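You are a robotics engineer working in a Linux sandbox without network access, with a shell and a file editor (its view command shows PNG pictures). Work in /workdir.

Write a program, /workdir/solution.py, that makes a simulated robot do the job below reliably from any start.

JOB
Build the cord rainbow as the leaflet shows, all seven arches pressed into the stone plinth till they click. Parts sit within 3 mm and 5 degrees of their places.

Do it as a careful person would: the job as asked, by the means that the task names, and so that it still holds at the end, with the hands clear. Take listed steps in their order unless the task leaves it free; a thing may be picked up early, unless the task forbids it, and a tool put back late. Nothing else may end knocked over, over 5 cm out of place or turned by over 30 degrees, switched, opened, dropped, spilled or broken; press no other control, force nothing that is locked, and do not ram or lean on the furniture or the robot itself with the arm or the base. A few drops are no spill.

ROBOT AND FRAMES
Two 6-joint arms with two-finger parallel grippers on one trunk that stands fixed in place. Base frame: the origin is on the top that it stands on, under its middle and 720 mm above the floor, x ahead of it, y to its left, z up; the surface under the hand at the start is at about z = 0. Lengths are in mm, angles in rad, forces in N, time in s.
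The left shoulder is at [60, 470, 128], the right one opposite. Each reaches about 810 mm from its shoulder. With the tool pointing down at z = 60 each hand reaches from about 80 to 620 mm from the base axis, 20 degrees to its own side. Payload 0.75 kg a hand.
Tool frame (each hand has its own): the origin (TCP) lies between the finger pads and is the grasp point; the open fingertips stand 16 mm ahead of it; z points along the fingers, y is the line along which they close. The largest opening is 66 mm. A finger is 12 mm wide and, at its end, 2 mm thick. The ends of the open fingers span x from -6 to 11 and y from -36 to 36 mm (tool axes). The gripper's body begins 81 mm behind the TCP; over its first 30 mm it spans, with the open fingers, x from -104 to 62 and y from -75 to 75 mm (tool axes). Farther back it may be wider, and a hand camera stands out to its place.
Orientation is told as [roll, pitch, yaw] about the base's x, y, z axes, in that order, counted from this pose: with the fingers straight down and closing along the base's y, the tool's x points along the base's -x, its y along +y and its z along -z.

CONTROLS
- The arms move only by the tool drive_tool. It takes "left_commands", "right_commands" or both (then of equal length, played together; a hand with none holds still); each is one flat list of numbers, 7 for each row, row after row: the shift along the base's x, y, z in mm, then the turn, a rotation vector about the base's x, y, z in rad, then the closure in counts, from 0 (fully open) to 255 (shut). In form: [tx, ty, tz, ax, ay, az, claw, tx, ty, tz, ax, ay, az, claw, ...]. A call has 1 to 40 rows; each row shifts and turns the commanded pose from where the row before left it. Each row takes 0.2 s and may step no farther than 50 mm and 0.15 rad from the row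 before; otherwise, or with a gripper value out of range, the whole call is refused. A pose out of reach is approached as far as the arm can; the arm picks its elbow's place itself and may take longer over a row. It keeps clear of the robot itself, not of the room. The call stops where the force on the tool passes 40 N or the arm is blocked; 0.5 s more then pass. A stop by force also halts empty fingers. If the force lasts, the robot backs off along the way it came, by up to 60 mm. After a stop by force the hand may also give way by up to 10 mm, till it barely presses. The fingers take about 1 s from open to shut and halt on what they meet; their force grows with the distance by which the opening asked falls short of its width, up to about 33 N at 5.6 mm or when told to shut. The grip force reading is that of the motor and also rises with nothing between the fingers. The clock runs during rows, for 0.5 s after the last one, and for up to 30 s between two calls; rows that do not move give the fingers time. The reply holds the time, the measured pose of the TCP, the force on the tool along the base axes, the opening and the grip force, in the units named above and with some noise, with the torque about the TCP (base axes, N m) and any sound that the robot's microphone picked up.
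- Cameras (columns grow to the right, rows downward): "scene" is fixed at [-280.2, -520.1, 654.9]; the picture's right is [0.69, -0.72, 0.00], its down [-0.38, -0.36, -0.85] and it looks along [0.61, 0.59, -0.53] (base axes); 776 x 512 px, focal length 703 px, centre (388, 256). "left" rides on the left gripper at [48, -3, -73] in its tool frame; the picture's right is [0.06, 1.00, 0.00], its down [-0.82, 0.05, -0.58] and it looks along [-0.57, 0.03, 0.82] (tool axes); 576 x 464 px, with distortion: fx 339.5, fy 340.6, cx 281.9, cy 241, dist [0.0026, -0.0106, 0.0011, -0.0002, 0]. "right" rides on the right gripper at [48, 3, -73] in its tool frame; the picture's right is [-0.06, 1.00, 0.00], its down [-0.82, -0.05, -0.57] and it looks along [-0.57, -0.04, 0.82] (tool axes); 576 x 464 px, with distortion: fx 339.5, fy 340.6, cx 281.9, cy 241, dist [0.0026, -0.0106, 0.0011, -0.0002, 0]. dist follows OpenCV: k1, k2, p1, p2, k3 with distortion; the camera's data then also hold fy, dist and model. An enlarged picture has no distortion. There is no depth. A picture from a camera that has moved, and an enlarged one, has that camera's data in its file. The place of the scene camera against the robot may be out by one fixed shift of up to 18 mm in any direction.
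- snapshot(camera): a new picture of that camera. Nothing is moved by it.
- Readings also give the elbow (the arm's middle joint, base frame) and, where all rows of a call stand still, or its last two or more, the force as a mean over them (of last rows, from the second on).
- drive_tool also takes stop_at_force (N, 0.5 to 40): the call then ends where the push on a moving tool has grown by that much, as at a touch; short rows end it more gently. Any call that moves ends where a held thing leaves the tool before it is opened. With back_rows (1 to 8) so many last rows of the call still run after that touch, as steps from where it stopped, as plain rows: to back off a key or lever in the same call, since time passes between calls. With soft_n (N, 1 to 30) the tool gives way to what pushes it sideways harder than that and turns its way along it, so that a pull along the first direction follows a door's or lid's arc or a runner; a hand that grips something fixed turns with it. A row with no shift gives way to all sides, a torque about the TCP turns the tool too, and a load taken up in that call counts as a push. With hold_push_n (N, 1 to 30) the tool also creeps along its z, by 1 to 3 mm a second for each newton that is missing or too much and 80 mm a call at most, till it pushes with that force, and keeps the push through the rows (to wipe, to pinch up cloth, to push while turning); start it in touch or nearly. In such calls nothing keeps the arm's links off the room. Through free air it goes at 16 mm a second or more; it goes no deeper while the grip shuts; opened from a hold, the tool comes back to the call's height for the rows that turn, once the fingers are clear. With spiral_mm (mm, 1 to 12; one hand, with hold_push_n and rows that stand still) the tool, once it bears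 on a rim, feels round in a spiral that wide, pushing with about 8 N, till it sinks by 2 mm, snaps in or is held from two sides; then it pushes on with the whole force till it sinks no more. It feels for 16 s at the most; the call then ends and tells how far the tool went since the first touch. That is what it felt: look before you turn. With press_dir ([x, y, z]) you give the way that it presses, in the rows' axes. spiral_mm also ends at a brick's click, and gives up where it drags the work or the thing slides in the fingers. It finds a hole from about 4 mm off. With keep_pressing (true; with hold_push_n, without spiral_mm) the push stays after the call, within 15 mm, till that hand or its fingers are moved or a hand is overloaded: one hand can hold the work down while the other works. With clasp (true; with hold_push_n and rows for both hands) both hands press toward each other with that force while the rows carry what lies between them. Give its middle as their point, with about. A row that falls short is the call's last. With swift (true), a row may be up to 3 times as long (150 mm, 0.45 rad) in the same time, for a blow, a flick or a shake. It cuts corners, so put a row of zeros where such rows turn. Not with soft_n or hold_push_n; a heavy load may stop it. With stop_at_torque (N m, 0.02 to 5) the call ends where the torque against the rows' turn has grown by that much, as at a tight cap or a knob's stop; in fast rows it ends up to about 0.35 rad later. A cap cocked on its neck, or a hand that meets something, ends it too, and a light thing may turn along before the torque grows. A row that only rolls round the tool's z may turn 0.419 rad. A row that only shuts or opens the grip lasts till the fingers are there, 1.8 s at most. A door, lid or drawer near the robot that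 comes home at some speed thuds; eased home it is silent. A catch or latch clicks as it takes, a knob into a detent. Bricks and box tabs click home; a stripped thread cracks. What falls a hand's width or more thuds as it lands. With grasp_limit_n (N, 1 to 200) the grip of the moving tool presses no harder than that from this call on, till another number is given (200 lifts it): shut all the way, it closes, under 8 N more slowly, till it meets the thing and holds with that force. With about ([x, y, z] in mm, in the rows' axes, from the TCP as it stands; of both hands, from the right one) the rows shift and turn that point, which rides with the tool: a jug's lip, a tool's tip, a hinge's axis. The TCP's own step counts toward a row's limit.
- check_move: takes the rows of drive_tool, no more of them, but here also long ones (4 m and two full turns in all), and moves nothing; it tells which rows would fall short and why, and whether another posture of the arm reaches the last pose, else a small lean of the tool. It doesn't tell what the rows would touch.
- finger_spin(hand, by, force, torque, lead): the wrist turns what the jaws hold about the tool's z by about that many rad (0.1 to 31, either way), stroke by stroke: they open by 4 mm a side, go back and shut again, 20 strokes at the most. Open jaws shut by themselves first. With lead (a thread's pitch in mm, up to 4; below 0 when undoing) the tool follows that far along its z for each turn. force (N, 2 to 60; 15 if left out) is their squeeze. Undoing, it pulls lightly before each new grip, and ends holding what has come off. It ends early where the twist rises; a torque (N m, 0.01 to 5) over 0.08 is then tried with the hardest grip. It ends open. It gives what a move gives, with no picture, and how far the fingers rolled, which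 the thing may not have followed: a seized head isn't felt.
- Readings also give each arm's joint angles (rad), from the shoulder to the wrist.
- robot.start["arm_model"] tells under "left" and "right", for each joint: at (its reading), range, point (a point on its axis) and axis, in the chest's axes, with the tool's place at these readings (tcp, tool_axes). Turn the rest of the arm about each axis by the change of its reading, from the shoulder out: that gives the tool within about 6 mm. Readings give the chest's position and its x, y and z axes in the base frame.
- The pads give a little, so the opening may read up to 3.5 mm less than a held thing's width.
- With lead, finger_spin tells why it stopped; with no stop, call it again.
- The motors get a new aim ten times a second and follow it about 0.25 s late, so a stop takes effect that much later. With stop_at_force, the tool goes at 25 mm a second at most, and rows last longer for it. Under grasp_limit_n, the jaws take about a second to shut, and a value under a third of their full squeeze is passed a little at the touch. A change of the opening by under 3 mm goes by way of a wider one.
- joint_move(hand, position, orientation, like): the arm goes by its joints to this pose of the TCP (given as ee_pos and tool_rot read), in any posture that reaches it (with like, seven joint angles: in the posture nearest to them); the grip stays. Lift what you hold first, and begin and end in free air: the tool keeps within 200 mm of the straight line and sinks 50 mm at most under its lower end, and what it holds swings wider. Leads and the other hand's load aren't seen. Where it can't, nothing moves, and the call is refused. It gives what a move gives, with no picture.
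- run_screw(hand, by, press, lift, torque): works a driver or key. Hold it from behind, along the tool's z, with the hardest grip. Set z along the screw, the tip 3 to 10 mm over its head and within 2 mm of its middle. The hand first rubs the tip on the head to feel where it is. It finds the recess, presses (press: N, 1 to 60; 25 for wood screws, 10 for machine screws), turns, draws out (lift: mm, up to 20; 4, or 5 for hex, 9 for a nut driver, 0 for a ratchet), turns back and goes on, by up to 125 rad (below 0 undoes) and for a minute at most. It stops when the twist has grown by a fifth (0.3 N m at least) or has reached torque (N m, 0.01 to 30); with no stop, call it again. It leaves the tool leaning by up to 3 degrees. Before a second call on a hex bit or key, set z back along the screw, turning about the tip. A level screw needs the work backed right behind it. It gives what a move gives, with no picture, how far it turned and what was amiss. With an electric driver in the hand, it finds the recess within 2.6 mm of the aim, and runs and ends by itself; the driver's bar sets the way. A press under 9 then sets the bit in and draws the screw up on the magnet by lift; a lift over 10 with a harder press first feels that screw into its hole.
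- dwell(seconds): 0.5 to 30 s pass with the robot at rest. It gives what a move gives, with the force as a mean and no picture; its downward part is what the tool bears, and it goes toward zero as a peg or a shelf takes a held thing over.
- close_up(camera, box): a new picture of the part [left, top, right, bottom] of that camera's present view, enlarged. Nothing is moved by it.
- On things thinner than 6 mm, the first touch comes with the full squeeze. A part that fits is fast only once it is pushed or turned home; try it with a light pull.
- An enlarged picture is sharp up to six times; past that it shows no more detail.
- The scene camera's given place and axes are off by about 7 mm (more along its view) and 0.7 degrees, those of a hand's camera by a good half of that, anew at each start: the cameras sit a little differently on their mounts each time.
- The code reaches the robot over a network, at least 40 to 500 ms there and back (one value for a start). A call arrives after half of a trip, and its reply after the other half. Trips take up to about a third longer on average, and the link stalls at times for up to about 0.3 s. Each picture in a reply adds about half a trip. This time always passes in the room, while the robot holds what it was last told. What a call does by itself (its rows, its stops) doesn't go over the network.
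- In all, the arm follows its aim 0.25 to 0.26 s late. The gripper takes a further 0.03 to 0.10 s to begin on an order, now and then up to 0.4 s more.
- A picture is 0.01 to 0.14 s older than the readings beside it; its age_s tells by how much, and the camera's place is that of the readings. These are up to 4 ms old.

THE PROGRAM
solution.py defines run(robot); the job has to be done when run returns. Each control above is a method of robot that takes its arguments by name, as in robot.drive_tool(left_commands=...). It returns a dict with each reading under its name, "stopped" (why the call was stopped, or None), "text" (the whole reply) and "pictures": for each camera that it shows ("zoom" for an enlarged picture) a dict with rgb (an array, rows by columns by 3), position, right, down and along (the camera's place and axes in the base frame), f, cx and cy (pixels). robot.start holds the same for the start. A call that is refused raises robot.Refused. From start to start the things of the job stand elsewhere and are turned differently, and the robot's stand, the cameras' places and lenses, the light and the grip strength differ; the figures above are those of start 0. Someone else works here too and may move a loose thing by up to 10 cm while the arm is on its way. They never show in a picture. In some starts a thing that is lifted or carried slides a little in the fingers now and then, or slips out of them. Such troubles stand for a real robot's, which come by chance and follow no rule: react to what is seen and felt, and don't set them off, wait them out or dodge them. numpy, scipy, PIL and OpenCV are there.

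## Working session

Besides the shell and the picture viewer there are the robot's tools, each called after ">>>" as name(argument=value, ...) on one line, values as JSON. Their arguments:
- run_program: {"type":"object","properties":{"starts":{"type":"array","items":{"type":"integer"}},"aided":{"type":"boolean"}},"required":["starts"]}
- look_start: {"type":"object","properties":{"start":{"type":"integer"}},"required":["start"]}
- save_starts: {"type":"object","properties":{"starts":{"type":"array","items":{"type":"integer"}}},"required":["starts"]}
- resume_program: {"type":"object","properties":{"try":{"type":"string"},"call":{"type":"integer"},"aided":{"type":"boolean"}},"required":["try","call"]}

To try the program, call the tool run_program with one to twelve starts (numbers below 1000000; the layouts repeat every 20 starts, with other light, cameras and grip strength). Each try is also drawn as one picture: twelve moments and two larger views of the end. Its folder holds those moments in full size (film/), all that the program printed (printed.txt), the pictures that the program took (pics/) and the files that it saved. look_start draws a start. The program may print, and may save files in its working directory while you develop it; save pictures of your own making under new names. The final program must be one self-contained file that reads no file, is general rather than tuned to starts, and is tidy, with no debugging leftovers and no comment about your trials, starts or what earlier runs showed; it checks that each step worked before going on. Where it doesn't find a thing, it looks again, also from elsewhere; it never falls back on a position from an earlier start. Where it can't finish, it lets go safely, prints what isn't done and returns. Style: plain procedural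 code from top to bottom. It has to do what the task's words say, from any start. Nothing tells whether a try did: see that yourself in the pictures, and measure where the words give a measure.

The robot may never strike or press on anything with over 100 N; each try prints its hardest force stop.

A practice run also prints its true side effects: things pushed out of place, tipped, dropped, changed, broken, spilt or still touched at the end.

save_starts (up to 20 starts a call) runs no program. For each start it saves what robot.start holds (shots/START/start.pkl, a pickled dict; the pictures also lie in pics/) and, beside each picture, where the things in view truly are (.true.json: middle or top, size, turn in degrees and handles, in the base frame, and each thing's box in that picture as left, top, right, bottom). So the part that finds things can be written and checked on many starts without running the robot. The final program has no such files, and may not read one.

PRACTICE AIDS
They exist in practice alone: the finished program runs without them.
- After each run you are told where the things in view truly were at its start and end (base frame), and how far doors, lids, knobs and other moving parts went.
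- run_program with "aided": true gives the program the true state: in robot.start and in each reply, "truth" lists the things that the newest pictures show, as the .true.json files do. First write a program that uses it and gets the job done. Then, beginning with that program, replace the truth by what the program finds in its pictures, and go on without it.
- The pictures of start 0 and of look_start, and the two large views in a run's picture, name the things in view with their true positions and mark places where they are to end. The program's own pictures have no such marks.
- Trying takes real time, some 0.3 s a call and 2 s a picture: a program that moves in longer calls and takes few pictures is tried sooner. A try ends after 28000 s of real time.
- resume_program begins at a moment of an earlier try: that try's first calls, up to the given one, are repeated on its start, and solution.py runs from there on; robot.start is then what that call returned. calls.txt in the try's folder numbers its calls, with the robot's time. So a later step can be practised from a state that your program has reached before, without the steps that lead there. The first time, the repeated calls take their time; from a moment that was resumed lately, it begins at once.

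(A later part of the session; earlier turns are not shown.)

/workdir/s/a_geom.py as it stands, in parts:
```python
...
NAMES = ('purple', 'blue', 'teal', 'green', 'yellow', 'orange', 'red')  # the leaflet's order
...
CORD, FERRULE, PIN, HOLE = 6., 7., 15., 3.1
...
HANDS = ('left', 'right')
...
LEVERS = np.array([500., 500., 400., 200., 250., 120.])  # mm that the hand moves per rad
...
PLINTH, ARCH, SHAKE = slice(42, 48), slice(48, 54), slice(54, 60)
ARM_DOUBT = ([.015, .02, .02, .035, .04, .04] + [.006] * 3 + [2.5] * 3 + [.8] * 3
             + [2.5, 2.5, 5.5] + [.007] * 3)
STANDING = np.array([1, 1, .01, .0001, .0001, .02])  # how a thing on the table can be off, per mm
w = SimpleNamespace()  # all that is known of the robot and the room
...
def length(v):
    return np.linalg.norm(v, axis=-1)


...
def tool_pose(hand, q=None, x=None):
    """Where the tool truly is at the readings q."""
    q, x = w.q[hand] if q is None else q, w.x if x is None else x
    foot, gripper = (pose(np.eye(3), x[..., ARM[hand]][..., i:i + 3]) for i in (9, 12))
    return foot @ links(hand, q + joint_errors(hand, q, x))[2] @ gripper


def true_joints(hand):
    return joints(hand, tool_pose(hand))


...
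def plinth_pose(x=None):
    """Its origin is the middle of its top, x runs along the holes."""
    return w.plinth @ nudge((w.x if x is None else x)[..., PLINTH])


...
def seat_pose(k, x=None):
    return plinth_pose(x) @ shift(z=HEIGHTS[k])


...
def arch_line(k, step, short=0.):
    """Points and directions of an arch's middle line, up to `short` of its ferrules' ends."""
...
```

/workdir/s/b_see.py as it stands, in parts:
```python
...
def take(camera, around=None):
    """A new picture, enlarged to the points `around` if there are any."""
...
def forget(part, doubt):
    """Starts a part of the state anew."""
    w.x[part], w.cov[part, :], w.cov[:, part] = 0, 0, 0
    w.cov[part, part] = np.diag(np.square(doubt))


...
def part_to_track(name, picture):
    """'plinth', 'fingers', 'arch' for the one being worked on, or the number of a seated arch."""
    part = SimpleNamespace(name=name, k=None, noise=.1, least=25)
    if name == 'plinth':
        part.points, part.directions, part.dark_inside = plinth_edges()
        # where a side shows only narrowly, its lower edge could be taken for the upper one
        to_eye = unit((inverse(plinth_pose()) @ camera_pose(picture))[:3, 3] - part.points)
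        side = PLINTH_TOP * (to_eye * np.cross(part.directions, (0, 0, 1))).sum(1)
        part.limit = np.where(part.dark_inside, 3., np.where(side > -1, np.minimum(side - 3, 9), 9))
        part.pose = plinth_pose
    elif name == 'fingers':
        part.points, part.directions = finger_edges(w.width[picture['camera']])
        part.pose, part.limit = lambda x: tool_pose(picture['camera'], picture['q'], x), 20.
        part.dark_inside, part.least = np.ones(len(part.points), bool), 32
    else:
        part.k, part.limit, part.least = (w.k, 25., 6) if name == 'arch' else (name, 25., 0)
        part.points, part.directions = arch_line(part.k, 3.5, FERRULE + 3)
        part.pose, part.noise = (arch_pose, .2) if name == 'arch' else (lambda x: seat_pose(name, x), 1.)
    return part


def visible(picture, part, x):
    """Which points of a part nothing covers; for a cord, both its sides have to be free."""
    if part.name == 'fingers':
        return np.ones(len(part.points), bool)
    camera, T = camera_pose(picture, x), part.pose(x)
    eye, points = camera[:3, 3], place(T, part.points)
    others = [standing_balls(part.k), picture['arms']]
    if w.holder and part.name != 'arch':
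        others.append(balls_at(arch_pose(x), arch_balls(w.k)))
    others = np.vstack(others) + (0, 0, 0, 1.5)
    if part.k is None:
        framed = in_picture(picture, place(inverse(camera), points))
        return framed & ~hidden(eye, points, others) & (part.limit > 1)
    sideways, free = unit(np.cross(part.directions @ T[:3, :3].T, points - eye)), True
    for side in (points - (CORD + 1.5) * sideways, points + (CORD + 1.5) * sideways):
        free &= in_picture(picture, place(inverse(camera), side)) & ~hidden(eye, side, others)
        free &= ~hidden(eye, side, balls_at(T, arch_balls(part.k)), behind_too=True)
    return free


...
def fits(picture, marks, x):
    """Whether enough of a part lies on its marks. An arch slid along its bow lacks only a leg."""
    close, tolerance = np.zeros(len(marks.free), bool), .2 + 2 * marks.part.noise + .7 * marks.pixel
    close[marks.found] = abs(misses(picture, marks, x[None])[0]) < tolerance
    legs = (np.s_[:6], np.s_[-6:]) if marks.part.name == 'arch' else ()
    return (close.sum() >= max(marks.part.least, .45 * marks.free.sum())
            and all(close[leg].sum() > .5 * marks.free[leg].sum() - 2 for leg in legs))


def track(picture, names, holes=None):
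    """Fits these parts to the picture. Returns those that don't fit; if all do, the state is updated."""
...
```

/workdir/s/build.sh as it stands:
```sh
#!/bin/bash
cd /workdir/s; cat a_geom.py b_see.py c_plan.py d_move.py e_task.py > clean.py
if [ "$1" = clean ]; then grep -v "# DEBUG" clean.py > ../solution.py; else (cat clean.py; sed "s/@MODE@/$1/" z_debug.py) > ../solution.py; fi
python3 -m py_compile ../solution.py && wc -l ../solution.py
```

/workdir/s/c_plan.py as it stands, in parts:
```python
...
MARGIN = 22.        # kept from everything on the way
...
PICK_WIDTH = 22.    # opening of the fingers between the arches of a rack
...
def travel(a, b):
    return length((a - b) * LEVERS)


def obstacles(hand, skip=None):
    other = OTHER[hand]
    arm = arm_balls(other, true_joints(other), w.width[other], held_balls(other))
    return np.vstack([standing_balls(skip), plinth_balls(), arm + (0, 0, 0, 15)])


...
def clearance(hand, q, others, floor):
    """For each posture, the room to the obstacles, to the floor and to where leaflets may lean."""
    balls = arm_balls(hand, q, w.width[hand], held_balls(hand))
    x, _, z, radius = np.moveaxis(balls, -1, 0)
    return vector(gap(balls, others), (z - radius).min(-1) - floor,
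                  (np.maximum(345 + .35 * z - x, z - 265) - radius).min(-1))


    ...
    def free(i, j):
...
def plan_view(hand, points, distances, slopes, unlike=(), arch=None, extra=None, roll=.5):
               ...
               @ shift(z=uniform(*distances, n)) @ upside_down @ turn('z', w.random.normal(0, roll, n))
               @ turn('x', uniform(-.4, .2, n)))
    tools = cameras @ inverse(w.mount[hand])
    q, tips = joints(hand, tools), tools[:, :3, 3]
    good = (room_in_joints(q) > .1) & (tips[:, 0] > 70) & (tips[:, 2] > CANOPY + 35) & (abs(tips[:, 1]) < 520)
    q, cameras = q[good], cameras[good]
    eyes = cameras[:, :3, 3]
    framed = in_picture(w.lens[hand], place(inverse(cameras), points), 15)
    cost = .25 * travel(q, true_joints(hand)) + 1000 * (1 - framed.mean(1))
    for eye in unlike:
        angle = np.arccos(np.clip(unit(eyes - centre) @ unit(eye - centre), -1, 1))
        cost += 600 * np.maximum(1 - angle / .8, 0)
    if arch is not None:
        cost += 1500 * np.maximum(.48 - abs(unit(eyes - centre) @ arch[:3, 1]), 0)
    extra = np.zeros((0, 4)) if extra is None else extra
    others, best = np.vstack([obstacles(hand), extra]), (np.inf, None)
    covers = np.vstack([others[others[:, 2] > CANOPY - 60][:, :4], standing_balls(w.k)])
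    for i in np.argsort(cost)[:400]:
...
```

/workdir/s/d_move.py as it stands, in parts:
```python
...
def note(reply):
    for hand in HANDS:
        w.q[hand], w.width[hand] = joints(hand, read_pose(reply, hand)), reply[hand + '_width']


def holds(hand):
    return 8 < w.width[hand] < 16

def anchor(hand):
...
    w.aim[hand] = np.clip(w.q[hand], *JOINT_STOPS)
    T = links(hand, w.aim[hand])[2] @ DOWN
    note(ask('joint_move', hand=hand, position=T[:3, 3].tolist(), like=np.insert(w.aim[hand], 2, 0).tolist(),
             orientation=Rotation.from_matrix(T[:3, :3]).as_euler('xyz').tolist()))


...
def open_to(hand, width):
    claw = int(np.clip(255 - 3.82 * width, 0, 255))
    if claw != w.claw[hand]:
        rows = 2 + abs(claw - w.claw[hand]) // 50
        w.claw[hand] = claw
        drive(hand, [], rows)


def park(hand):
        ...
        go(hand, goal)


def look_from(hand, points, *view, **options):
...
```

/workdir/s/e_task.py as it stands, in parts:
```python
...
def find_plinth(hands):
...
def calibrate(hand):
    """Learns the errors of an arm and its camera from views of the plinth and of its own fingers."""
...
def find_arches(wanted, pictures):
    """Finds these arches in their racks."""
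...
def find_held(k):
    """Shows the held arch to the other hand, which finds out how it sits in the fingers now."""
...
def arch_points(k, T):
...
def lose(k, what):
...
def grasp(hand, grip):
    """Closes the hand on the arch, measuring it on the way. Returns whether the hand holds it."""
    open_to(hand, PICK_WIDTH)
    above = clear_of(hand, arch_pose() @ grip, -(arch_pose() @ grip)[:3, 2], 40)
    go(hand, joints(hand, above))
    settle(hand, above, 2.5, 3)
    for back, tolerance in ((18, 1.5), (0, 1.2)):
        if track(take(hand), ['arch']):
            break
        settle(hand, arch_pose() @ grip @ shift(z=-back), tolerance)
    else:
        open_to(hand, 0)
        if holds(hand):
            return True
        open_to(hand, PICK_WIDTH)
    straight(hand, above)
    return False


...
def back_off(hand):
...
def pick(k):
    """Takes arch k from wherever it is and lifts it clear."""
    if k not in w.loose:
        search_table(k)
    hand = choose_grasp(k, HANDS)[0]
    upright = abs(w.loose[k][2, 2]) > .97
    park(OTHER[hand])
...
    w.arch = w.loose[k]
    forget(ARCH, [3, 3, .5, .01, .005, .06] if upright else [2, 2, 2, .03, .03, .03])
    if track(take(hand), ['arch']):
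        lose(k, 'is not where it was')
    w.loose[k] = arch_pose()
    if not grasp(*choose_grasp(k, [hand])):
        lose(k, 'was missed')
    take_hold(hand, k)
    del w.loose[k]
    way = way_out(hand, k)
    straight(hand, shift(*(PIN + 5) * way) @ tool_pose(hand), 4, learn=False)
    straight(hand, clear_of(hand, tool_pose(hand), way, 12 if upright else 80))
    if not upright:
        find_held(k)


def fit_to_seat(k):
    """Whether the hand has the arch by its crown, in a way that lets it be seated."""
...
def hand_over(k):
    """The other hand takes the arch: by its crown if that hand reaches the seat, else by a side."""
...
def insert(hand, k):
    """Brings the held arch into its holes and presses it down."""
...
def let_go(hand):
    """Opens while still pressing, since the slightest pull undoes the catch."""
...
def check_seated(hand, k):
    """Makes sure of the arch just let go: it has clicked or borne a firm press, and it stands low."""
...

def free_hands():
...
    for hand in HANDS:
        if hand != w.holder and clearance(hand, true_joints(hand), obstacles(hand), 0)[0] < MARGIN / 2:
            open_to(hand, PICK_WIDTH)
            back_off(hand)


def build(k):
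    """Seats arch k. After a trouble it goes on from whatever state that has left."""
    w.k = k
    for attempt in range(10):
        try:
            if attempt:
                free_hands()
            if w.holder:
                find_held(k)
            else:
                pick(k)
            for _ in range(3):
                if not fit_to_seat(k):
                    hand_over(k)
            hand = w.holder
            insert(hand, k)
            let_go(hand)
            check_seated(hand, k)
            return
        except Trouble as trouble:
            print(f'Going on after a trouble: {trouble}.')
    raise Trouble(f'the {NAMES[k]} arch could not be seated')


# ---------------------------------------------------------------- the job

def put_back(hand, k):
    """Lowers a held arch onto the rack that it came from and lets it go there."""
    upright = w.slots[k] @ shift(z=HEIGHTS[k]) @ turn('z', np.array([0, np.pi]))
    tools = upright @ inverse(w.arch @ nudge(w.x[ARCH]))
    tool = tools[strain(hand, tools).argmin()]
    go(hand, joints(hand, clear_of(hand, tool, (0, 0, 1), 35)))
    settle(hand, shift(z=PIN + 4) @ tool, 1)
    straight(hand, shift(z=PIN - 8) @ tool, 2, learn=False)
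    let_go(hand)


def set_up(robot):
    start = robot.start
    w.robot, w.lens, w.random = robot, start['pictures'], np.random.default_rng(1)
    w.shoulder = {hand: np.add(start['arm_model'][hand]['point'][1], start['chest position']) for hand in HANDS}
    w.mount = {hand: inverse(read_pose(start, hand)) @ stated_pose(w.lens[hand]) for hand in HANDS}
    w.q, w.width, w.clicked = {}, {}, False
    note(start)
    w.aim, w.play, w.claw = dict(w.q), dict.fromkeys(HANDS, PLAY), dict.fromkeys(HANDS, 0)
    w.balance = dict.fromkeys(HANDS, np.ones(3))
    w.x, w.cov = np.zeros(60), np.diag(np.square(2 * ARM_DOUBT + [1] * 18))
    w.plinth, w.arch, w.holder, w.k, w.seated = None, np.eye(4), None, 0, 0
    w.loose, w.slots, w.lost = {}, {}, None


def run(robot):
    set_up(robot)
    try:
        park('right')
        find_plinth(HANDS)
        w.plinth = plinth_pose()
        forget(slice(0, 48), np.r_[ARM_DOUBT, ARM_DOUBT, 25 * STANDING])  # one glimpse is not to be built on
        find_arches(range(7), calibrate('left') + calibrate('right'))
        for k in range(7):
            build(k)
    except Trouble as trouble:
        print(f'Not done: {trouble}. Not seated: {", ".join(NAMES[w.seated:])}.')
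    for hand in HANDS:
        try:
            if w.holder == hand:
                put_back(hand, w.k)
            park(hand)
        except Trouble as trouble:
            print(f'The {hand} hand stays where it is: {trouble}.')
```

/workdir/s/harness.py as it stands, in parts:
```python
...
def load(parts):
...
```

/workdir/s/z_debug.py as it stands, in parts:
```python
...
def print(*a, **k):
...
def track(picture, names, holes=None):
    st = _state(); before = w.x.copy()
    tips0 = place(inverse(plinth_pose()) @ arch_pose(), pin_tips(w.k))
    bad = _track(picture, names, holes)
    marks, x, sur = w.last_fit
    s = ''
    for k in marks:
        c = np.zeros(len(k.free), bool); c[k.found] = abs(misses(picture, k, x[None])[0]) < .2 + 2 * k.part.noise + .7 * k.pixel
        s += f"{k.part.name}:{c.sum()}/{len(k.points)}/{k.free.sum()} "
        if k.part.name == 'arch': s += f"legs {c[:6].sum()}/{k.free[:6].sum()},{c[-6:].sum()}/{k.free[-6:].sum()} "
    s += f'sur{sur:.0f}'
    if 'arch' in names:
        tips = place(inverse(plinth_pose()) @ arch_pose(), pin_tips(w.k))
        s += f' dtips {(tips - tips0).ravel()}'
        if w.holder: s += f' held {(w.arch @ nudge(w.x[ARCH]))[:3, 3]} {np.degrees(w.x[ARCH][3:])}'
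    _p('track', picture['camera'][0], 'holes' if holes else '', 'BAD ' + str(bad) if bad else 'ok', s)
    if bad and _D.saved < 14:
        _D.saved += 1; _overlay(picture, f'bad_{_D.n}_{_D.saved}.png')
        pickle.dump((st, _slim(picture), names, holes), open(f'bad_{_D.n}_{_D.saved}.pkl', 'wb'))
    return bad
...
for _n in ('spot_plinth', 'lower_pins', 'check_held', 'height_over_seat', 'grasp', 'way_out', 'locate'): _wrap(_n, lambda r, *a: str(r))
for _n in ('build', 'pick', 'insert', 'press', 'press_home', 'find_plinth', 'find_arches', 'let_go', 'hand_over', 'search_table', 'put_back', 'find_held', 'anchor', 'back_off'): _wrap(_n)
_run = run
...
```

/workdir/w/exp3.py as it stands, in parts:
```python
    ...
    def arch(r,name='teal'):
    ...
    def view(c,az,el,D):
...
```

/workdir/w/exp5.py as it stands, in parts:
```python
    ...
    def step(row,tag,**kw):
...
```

View /tmp/o.png

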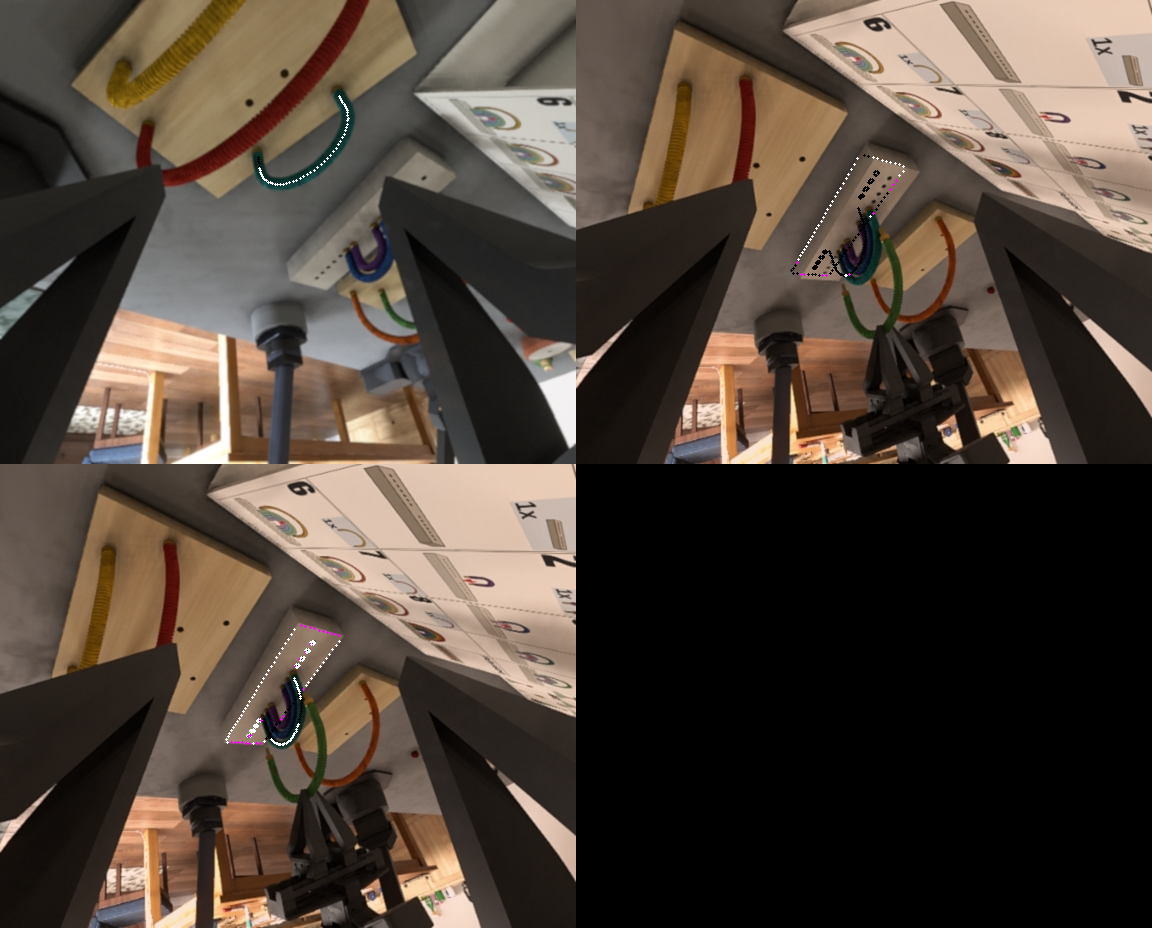

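```bash
cd /workdir/s; cat > ed.py <<'E'
def sub(f, old, new, n=1):
    s=open(f).read(); assert s.count(old)==n, (f, old, s.count(old)); open(f,'w').write(s.replace(old,new))
E
python3 - <<'E'
from ed import sub
sub('b_see.py', """    \"\"\"'plinth', 'fingers', 'arch' for the one being worked on, or the number of a seated arch.\"\"\"
    part = SimpleNamespace(name=name, k=None, noise=.1, least=25)""",
"""    \"\"\"'plinth', 'fingers', the number of a seated arch, or for the arch being worked on: 'arch',
    or 'near arch' where little of it may be in view.\"\"\"
    part = SimpleNamespace(name=name, k=None, noise=.1, least=25)""")
sub('b_see.py', """        part.k, part.limit, part.least = (w.k, 25., 6) if name == 'arch' else (name, 25., 0)
        part.points, part.directions = arch_line(part.k, 3.5, FERRULE + 3)
        part.pose, part.noise = (arch_pose, .2) if name == 'arch' else (lambda x: seat_pose(name, x), 1.)
""", """        seated = isinstance(name, int)
        part.k, part.limit, part.least = name if seated else w.k, 25., 8 * (name == 'arch')
        part.points, part.directions = arch_line(part.k, 3.5, FERRULE + 3)
        part.pose, part.noise = (lambda x: seat_pose(name, x), 1.) if seated else (arch_pose, .2)
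""")
sub('b_see.py', "    if w.holder and part.name != 'arch':", "    if w.holder and part.k != w.k:")
sub('b_see.py', "max(marks.part.least, .45 * marks.free.sum())", "max(marks.part.least, .45 * marks.free.sum() - 1)")
sub('c_plan.py', """    cost = .25 * travel(q, true_joints(hand)) + 1000 * (1 - framed.mean(1))
""", """    cost = .25 * travel(q, true_joints(hand)) + 1000 * (1 - framed.mean(1)) + 500 * np.maximum(.9 - q[:, 2], 0)
""")
sub('e_task.py', """        if track(take(hand), ['arch']):
            break""", """        if track(take(hand), ['near arch']):
            break""")
sub('e_task.py', """            track(take(hand), ['arch'])
            return""", """            track(take(hand), ['near arch'])
            return""")
sub('e_task.py', """    look_from(hand, arch_points(k, w.loose[k]), (220, 340), (.7, 1.2), arch=w.loose[k])
    w.arch = w.loose[k]
    forget(ARCH, [3, 3, .5, .01, .005, .06] if upright else [2, 2, 2, .03, .03, .03])
    if track(take(hand), ['arch']):
        lose(k, 'is not where it was')
""", """    w.arch, eyes = w.loose[k], []
    forget(ARCH, [3, 3, .5, .02, .005, .06] if upright else [2, 2, 2, .03, .03, .03])
    for _ in range(2):
        look_from(hand, arch_points(k, w.arch), (220, 340), (.7, 1.2), eyes, w.arch)
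        eyes.append(tool_pose(hand)[:3, 3])
        if not track(take(hand), ['arch']):
            break
    else:
        lose(k, 'is not where it was')
""")
sub('e_task.py', """def free_hands():
    \"\"\"Opens and draws back each empty hand that a trouble has left close to something.\"\"\"
    for hand in HANDS:
        if hand != w.holder and clearance(hand, true_joints(hand), obstacles(hand), 0)[0] < MARGIN / 2:
            open_to(hand, PICK_WIDTH)
            back_off(hand)
""", "")
s=open('e_task.py').read()
i=s.index('def build(k):'); j=s.index('def put_back(')
s=s[:i].rstrip('\n')+'''


# ---------------------------------------------------------------- the job

def survey():
    """Finds the plinth, calibrates both arms on it and finds the arches."""
    park('right')
    find_plinth(HANDS)
    w.plinth = plinth_pose()
    forget(slice(0, 48), np.r_[ARM_DOUBT, ARM_DOUBT, 25 * STANDING])  # one glimpse is not to be built on
    find_arches(range(7), calibrate('left') + calibrate('right'))


def build():
    """Seats the next arch, from wherever it is now."""
    k = w.k = w.seated
    if w.holder:
        find_held(k)
    else:
        pick(k)
    for _ in range(3):
        if not fit_to_seat(k):
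            hand_over(k)
    hand = w.holder
    insert(hand, k)
    let_go(hand)
    check_seated(hand, k)


def free_hands():
    """Opens and draws back each empty hand that a trouble has left close to something."""
    for hand in HANDS:
        if hand != w.holder and clearance(hand, true_joints(hand), obstacles(hand), 0)[0] < MARGIN / 2:
            open_to(hand, PICK_WIDTH)
            back_off(hand)


def keep_at(step, attempts):
    """Does a step; after a trouble, it begins again from the state that this has left."""
    for attempt in range(attempts):
        try:
            if attempt:
                free_hands()
            return step()
        except Trouble as trouble:
            if attempt == attempts - 1:
                raise
            print(f'Going on after a trouble: {trouble}.')


'''+s[j:]
open('e_task.py','w').write(s)
sub('e_task.py', """        park('right')
        find_plinth(HANDS)
        w.plinth = plinth_pose()
        forget(slice(0, 48), np.r_[ARM_DOUBT, ARM_DOUBT, 25 * STANDING])  # one glimpse is not to be built on
        find_arches(range(7), calibrate('left') + calibrate('right'))
        for k in range(7):
            build(k)
""", """        for hand in HANDS:
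            anchor(hand)
        keep_at(survey, 4)
        for _ in NAMES:
            keep_at(build, 12)
""")
sub('d_move.py', """Commands the pose that the arm has: after a call that ended early, its command is unknown.""", """Commands the pose that the arm has. At the start and after a stop, its command is not known.""")
sub('z_debug.py', "    if 'arch' in names:", "    if 'arch' in names or 'near arch' in names:")
sub('z_debug.py', "for _n in ('build', 'pick',", "for _n in ('pick',")
E
./build.sh
```

```text
1681 ../solution.py
```

>>> run_program(starts=[30,46,44,35,51,56], aided=true)

```text
start 30: the program ran to its end; ended at 529 s after 286 calls; force stops 0; side effects: none; picture: runs/017_start30/film.png
truly, at the start (base frame, mm): stone plinth middle [328.0, 199.0, 17.0], turned 8.0 degrees; purple cord arch middle [368.0, 462.0, 43.0], turned -18.0 degrees; blue cord arch middle [248.0, -102.0, 50.0], turned -12.0 degrees; teal cord arch middle [354.0, 420.0, 57.0], turned -18.0 degrees; green cord arch middle [257.0, -59.0, 64.0], turned -12.0 degrees; yellow cord arch middle [395.0, 546.0, 71.0], turned -18.0 degrees; orange cord arch middle [266.0, -16.0, 78.0], turned -12.0 degrees; red cord arch middle [382.0, 504.0, 85.0], turned -18.0 degrees; arch rack middle [257.0, -59.0, 11.0], turned -102.0 degrees; rainbow leaflet middle [634.0, 200.0, 133.0], turned -90.0 degrees; small fringe tier middle [410.0, -300.0, 18.0], turned -159.0 degrees; arch rack middle [375.0, 483.0, 11.0], turned -108.0 degrees; spacer bead middle [260.0, -330.0, 8.0], turned 90.0 degrees; spacer bead middle [320.0, -365.0, 8.0], turned 90.0 degrees; tree leaflet middle [629.0, -340.0, 133.0], turned -90.0 degrees; spacer bead middle [255.0, -410.0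, 8.0], turned 90.0 degrees
truly, at the end (base frame, mm): stone plinth middle [328.0, 199.0, 17.0], turned 8.0 degrees; purple cord arch middle [328.0, 199.0, 55.0], turned 7.0 degrees; blue cord arch middle [328.0, 199.0, 62.0], turned -173.0 degrees; teal cord arch middle [328.0, 199.0, 69.0], turned 8.0 degrees; green cord arch middle [328.0, 199.0, 76.0], turned 8.0 degrees; yellow cord arch middle [328.0, 199.0, 83.0], turned 7.0 degrees; orange cord arch middle [328.0, 199.0, 90.0], turned 8.0 degrees; red cord arch middle [328.0, 199.0, 97.0], turned 8.0 degrees; spacer bead middle [255.0, -410.0, 8.0], turned 90.0 degrees; spacer bead middle [320.0, -450.0, 8.0], turned 90.0 degrees; spacer bead middle [320.0, -365.0, 8.0], turned 90.0 degrees; spacer bead middle [260.0, -330.0, 8.0], turned 90.0 degrees; arch rack middle [375.0, 483.0, 11.0], turned -108.0 degrees; tree stand middle [325.0, -600.0, 23.0], turned -90.0 degrees; large fringe tier middle [440.0, -430.0, 22.0], turned 127.0 degrees; small fringe tier middle [410.0, -300.0, 18.0], turned -159.0 degrees
END t=529 calls=286 cpu=26 seated=7

start 46: the program ran to its end; ended at 588 s after 324 calls; force stops 0; side effects: none; picture: runs/017_start46/film.png
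truly, at the start (base frame, mm): stone plinth middle [190.0, 89.0, 17.0], turned 167.0 degrees; purple cord arch middle [325.0, 334.0, 43.0], turned 30.0 degrees; blue cord arch middle [359.0, -186.0, 50.0], turned 4.0 degrees; teal cord arch middle [347.0, 296.0, 57.0], turned 30.0 degrees; green cord arch middle [356.0, -142.0, 64.0], turned 4.0 degrees; yellow cord arch middle [282.0, 411.0, 71.0], turned 30.0 degrees; orange cord arch middle [353.0, -98.0, 78.0], turned 4.0 degrees; red cord arch middle [303.0, 373.0, 85.0], turned 30.0 degrees; arch rack middle [356.0, -142.0, 11.0], turned -86.0 degrees; rainbow leaflet middle [584.0, 100.0, 133.0], turned -90.0 degrees; small fringe tier middle [360.0, -400.0, 18.0], turned -159.0 degrees; arch rack middle [314.0, 354.0, 11.0], turned -60.0 degrees; spacer bead middle [210.0, -430.0, 8.0], turned 90.0 degrees; spacer bead middle [270.0, -465.0, 8.0], turned 90.0 degrees; tree leaflet middle [579.0, -440.0, 133.0], turned -90.0 degrees
truly, at the end (base frame, mm): stone plinth middle [190.0, 89.0, 17.0], turned 167.0 degrees; purple cord arch middle [190.0, 89.0, 55.0], turned -13.0 degrees; blue cord arch middle [190.0, 89.0, 62.0], turned -14.0 degrees; teal cord arch middle [190.0, 89.0, 69.0], turned -13.0 degrees; green cord arch middle [190.0, 89.0, 76.0], turned -13.0 degrees; yellow cord arch middle [190.0, 89.0, 83.0], turned -13.0 degrees; orange cord arch middle [190.0, 89.0, 90.0], turned -13.0 degrees; red cord arch middle [190.0, 89.0, 97.0], turned -13.0 degrees; spacer bead middle [210.0, -430.0, 8.0], turned 90.0 degrees; spacer bead middle [270.0, -465.0, 8.0], turned 90.0 degrees; arch rack middle [314.0, 354.0, 11.0], turned -60.0 degrees; spacer bead middle [205.0, -510.0, 8.0], turned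 90.0 degrees; small fringe tier middle [360.0, -400.0, 18.0], turned -159.0 degrees; spacer bead middle [270.0, -550.0, 8.0], turned 90.0 degrees; large fringe tier middle [390.0, -530.0, 22.0], turned 127.0 degrees; tree stand middle [275.0, -700.0, 23.0], turned -90.0 degrees
END t=588 calls=324 cpu=29 seated=7

start 44: the program ran to its end; ended at 478 s after 281 calls; force stops 0; side effects: none; picture: runs/017_start44/film.png
truly, at the start (base frame, mm): stone plinth middle [324.0, 58.0, 17.0], turned -169.0 degrees; purple cord arch middle [341.0, 227.0, 43.0], turned 5.0 degrees; blue cord arch middle [310.0, -165.0, 50.0], turned 3.0 degrees; teal cord arch middle [345.0, 183.0, 57.0], turned 5.0 degrees; green cord arch middle [308.0, -121.0, 64.0], turned 3.0 degrees; yellow cord arch middle [334.0, 315.0, 71.0], turned 5.0 degrees; orange cord arch middle [306.0, -77.0, 78.0], turned 3.0 degrees; red cord arch middle [337.0, 271.0, 85.0], turned 5.0 degrees; arch rack middle [339.0, 249.0, 11.0], turned -85.0 degrees; arch rack middle [308.0, -121.0, 11.0], turned -87.0 degrees; rainbow leaflet middle [585.0, 57.0, 133.0], turned -91.0 degrees; small fringe tier middle [410.0, -450.0, 18.0], turned -159.0 degrees; spacer bead middle [320.0, -515.0, 8.0], turned 90.0 degrees
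truly, at the end (base frame, mm): stone plinth middle [324.0, 58.0, 17.0], turned -169.0 degrees; purple cord arch middle [324.0, 58.0, 55.0], turned 10.0 degrees; blue cord arch middle [324.0, 58.0, 62.0], turned 11.0 degrees; teal cord arch middle [324.0, 58.0, 69.0], turned 11.0 degrees; green cord arch middle [324.0, 58.0, 76.0], turned 11.0 degrees; yellow cord arch middle [324.0, 58.0, 83.0], turned 11.0 degrees; orange cord arch middle [324.0, 58.0, 90.0], turned 11.0 degrees; red cord arch middle [324.0, 58.0, 97.0], turned 11.0 degrees; spacer bead middle [260.0, -480.0, 8.0], turned 90.0 degrees; spacer bead middle [320.0, -515.0, 8.0], turned 90.0 degrees; spacer bead middle [255.0, -560.0, 8.0], turned 90.0 degrees; small fringe tier middle [410.0, -450.0, 18.0], turned -159.0 degrees; spacer bead middle [320.0, -600.0, 8.0], turned 90.0 degrees; arch rack middle [339.0, 249.0, 11.0], turned -85.0 degrees; large fringe tier middle [440.0, -580.0, 22.0], turned 127.0 degrees; tree stand middle [325.0, -750.0, 23.0], turned -90.0 degrees
END t=478 calls=281 cpu=27 seated=7

start 35: the program ran to its end; ended at 552 s after 305 calls; force stops 0; side effects: none; picture: runs/017_start35/film.png
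truly, at the start (base frame, mm): stone plinth middle [427.0, 6.0, 17.0], turned 75.0 degrees; purple cord arch middle [268.0, 264.0, 43.0], turned -16.0 degrees; blue cord arch middle [335.0, -315.0, 50.0], turned 1.0 degrees; teal cord arch middle [256.0, 221.0, 57.0], turned -16.0 degrees; green cord arch middle [335.0, -271.0, 64.0], turned 1.0 degrees; yellow cord arch middle [292.0, 348.0, 71.0], turned -16.0 degrees; orange cord arch middle [334.0, -227.0, 78.0], turned 1.0 degrees; red cord arch middle [280.0, 306.0, 85.0], turned -16.0 degrees; arch rack middle [335.0, -271.0, 11.0], turned -89.0 degrees; small fringe tier middle [410.0, -500.0, 18.0], turned -159.0 degrees; spacer bead middle [260.0, -530.0, 8.0], turned 90.0 degrees; spacer bead middle [320.0, -565.0, 8.0], turned 90.0 degrees; arch rack middle [274.0, 285.0, 11.0], turned -106.0 degrees; spacer bead middle [255.0, -610.0, 8.0], turned 90.0 degrees; tree leaflet middle [629.0, -540.0, 133.0], turned -90.0 degrees; large fringe tier middle [440.0, -630.0, 22.0], turned 127.0 degrees
truly, at the end (base frame, mm): stone plinth middle [427.0, 6.0, 17.0], turned 75.0 degrees; purple cord arch middle [427.0, 6.0, 55.0], turned -105.0 degrees; blue cord arch middle [427.0, 6.0, 62.0], turned 76.0 degrees; teal cord arch middle [427.0, 6.0, 69.0], turned 75.0 degrees; green cord arch middle [427.0, 6.0, 76.0], turned 75.0 degrees; yellow cord arch middle [427.0, 6.0, 83.0], turned 75.0 degrees; orange cord arch middle [427.0, 6.0, 90.0], turned 75.0 degrees; red cord arch middle [427.0, 6.0, 97.0], turned -105.0 degrees; spacer bead middle [260.0, -530.0, 8.0], turned 90.0 degrees; arch rack middle [275.0, 285.0, 11.0], turned -104.0 degrees; spacer bead middle [320.0, -565.0, 8.0], turned 90.0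 degrees; small fringe tier middle [410.0, -500.0, 18.0], turned -159.0 degrees; arch rack middle [334.0, -272.0, 11.0], turned -90.0 degrees; spacer bead middle [255.0, -610.0, 8.0], turned 90.0 degrees; spacer bead middle [320.0, -650.0, 8.0], turned 90.0 degrees; large fringe tier middle [440.0, -630.0, 22.0], turned 127.0 degrees
END t=552 calls=305 cpu=28 seated=7

start 51: the program ran to its end; ended at 611 s after 321 calls; force stops 0; side effects: none; picture: runs/017_start51/film.png
truly, at the start (base frame, mm): stone plinth middle [216.0, 251.0, 17.0], turned -15.0 degrees; purple cord arch middle [323.0, 472.0, 43.0], turned -4.0 degrees; blue cord arch middle [291.0, -96.0, 50.0], turned 3.0 degrees; teal cord arch middle [320.0, 428.0, 57.0], turned -4.0 degrees; green cord arch middle [288.0, -52.0, 64.0], turned 3.0 degrees; yellow cord arch middle [328.0, 560.0, 71.0], turned -4.0 degrees; orange cord arch middle [286.0, -8.0, 78.0], turned 3.0 degrees; red cord arch middle [325.0, 516.0, 85.0], turned -4.0 degrees; arch rack middle [288.0, -52.0, 11.0], turned -87.0 degrees; arch rack middle [324.0, 494.0, 11.0], turned -94.0 degrees; rainbow leaflet middle [604.0, 230.0, 133.0], turned -91.0 degrees; small fringe tier middle [410.0, -300.0, 18.0], turned -159.0 degrees
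truly, at the end (base frame, mm): stone plinth middle [216.0, 251.0, 17.0], turned -15.0 degrees; purple cord arch middle [216.0, 251.0, 55.0], turned -15.0 degrees; blue cord arch middle [216.0, 251.0, 62.0], turned -15.0 degrees; teal cord arch middle [216.0, 251.0, 69.0], turned -15.0 degrees; green cord arch middle [216.0, 251.0, 76.0], turned 165.0 degrees; yellow cord arch middle [216.0, 251.0, 83.0], turned -15.0 degrees; orange cord arch middle [216.0, 251.0, 90.0], turned -15.0 degrees; red cord arch middle [216.0, 251.0, 97.0], turned -15.0 degrees; spacer bead middle [255.0, -410.0, 8.0], turned 90.0 degrees; spacer bead middle [320.0, -450.0, 8.0], turned 90.0 degrees; arch rack middle [324.0, 494.0, 11.0], turned -94.0 degrees; spacer bead middle [320.0, -365.0, 8.0], turned 90.0 degrees; spacer bead middle [260.0, -330.0, 8.0], turned 90.0 degrees; tree stand middle [325.0, -600.0, 23.0], turned -90.0 degrees; large fringe tier middle [440.0, -430.0, 22.0], turned 127.0 degrees; small fringe tier middle [410.0, -300.0, 18.0], turned -159.0 degrees
END t=611 calls=321 cpu=31 seated=7

start 56: the program ran to its end; ended at 665 s after 339 calls; force stops 0; side effects: none; picture: runs/017_start56/film.png
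truly, at the start (base frame, mm): stone plinth middle [342.0, 219.0, 17.0], turned -26.0 degrees; purple cord arch middle [305.0, 438.0, 43.0], turned 7.0 degrees; blue cord arch middle [367.0, -45.0, 50.0], turned 23.0 degrees; teal cord arch middle [311.0, 395.0, 57.0], turned 7.0 degrees; green cord arch middle [350.0, -5.0, 64.0], turned 23.0 degrees; yellow cord arch middle [295.0, 526.0, 71.0], turned 7.0 degrees; orange cord arch middle [332.0, 35.0, 78.0], turned 23.0 degrees; red cord arch middle [300.0, 482.0, 85.0], turned 7.0 degrees; large fringe tier middle [440.0, -430.0, 22.0], turned 127.0 degrees; spacer bead middle [320.0, -450.0, 8.0], turned 90.0 degrees; tree stand middle [325.0, -600.0, 23.0], turned -90.0 degrees; spacer bead middle [255.0, -410.0, 8.0], turned 90.0 degrees; small fringe tier middle [410.0, -300.0, 18.0], turned -159.0 degrees; tree leaflet middle [629.0, -340.0, 133.0], turned -90.0 degrees; arch rack middle [350.0, -5.0, 11.0], turned -67.0 degrees; rainbow leaflet middle [607.0, 164.0, 133.0], turned -94.0 degrees
truly, at the end (base frame, mm): stone plinth middle [342.0, 219.0, 17.0], turned -26.0 degrees; purple cord arch middle [342.0, 219.0, 55.0], turned -26.0 degrees; blue cord arch middle [342.0, 219.0, 62.0], turned -26.0 degrees; teal cord arch middle [342.0, 219.0, 69.0], turned -26.0 degrees; green cord arch middle [342.0, 219.0, 76.0], turned -26.0 degrees; yellow cord arch middle [342.0, 219.0, 83.0], turned -26.0 degrees; orange cord arch middle [342.0, 219.0, 90.0], turned -26.0 degrees; red cord arch middle [342.0, 219.0, 97.0], turned -26.0 degrees; spacer bead middle [255.0, -410.0, 8.0], turned 90.0 degrees; arch rack middle [303.0, 460.0, 11.0], turned -83.0 degrees; spacer bead middle [320.0, -450.0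, 8.0], turned 90.0 degrees; spacer bead middle [320.0, -365.0, 8.0], turned 90.0 degrees; spacer bead middle [260.0, -330.0, 8.0], turned 90.0 degrees; tree stand middle [325.0, -600.0, 23.0], turned -90.0 degrees; large fringe tier middle [440.0, -430.0, 22.0], turned 127.0 degrees; small fringe tier middle [410.0, -300.0, 18.0], turned -159.0 degrees
END t=665 calls=339 cpu=31 seated=7
```

```bash
cd /workdir/s; mkdir -p v3; cp a_geom.py b_see.py c_plan.py d_move.py e_task.py z_debug.py v3/; grep -c -E "BAD" ../runs/017_*/log.txt; grep -h -E "TRUTH CHANGE" ../runs/017_*/log.txt | cut -c1-150; cat > lagplot.py <<'E'
import pickle,glob,numpy as np,cv2,sys
from harness import *
m=load(['a_geom'])
def loads(q):
    fore=np.sin(q[1]+q[2]); ho=fore*np.cos(q[4])+np.cos(q[1]+q[2])*np.sin(q[4])*np.cos(q[3])
    return np.sin(q[1]+.2)+fore+.3*ho, fore+.3*ho, ho
runs=sorted(glob.glob('../runs/017_*/lag.pkl'))[:3]
W,H=260,230; im=np.full((H*len(runs)*2,W*6,3),255,np.uint8)
for r,f in enumerate(runs):
    L=pickle.load(open(f,'rb'))
    for hi,hand in enumerate(m.HANDS):
        y0=(2*r+hi)*H
        for j in range(6):
            cv2.rectangle(im,(j*W,y0),(j*W+W-1,y0+H-1),(0,0,0)); cv2.line(im,(j*W,y0+H//2),(j*W+W,y0+H//2),(200,200,200))
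            for v in(-.02,.02): cv2.line(im,(j*W,int(y0+H/2-v*2800)),(j*W+W,int(y0+H/2-v*2800)),(230,230,230))
        for (h,q0,aim0,path,aim,q,a,k,hold,kk,F,Tq,n) in L:
            if h!=hand: continue
            lo=loads(q); long=m.length((q-q0)*m.LEVERS)>60
            xs=[q[0]/3.2+.5,lo[0]/2.6,lo[1]/1.6,.5+q[3]/4,.5+lo[2]/2.4,.5+q[5]/6]
            for j in range(6):
                d=q[j]-q0[j]
                if abs(d)*m.LEVERS[j]<.5: continue
                if long: d=path[-1][j]-path[max(-len(path),-4)][j]
                c=(0,0,255) if d>0 else (255,0,0)
                p=(int(j*W+xs[j]*W),int(y0+H/2-np.clip(aim[j]-q[j],-.04,.04)*2800))
                cv2.circle(im,p,3 if long else 1,c,1 if long else -1)
cv2.imwrite('/tmp/o.png',im)
E
python3 lagplot.py
```

```text
../runs/017_start30/log.txt:0
../runs/017_start35/log.txt:0
../runs/017_start44/log.txt:2
../runs/017_start46/log.txt:0
../runs/017_start51/log.txt:0
../runs/017_start56/log.txt:2
 503.7 #279 TRUTH CHANGE arch rack168.0 [ 274.  285.   11. -106.    0.] -> [ 275.  285.   11. -104.    0.]
 544.5 #276 TRUTH CHANGE arch rack124.0 [350.  -5.  11. -67.   0.] -> [349.  -3.  11. -67.   0.]
```

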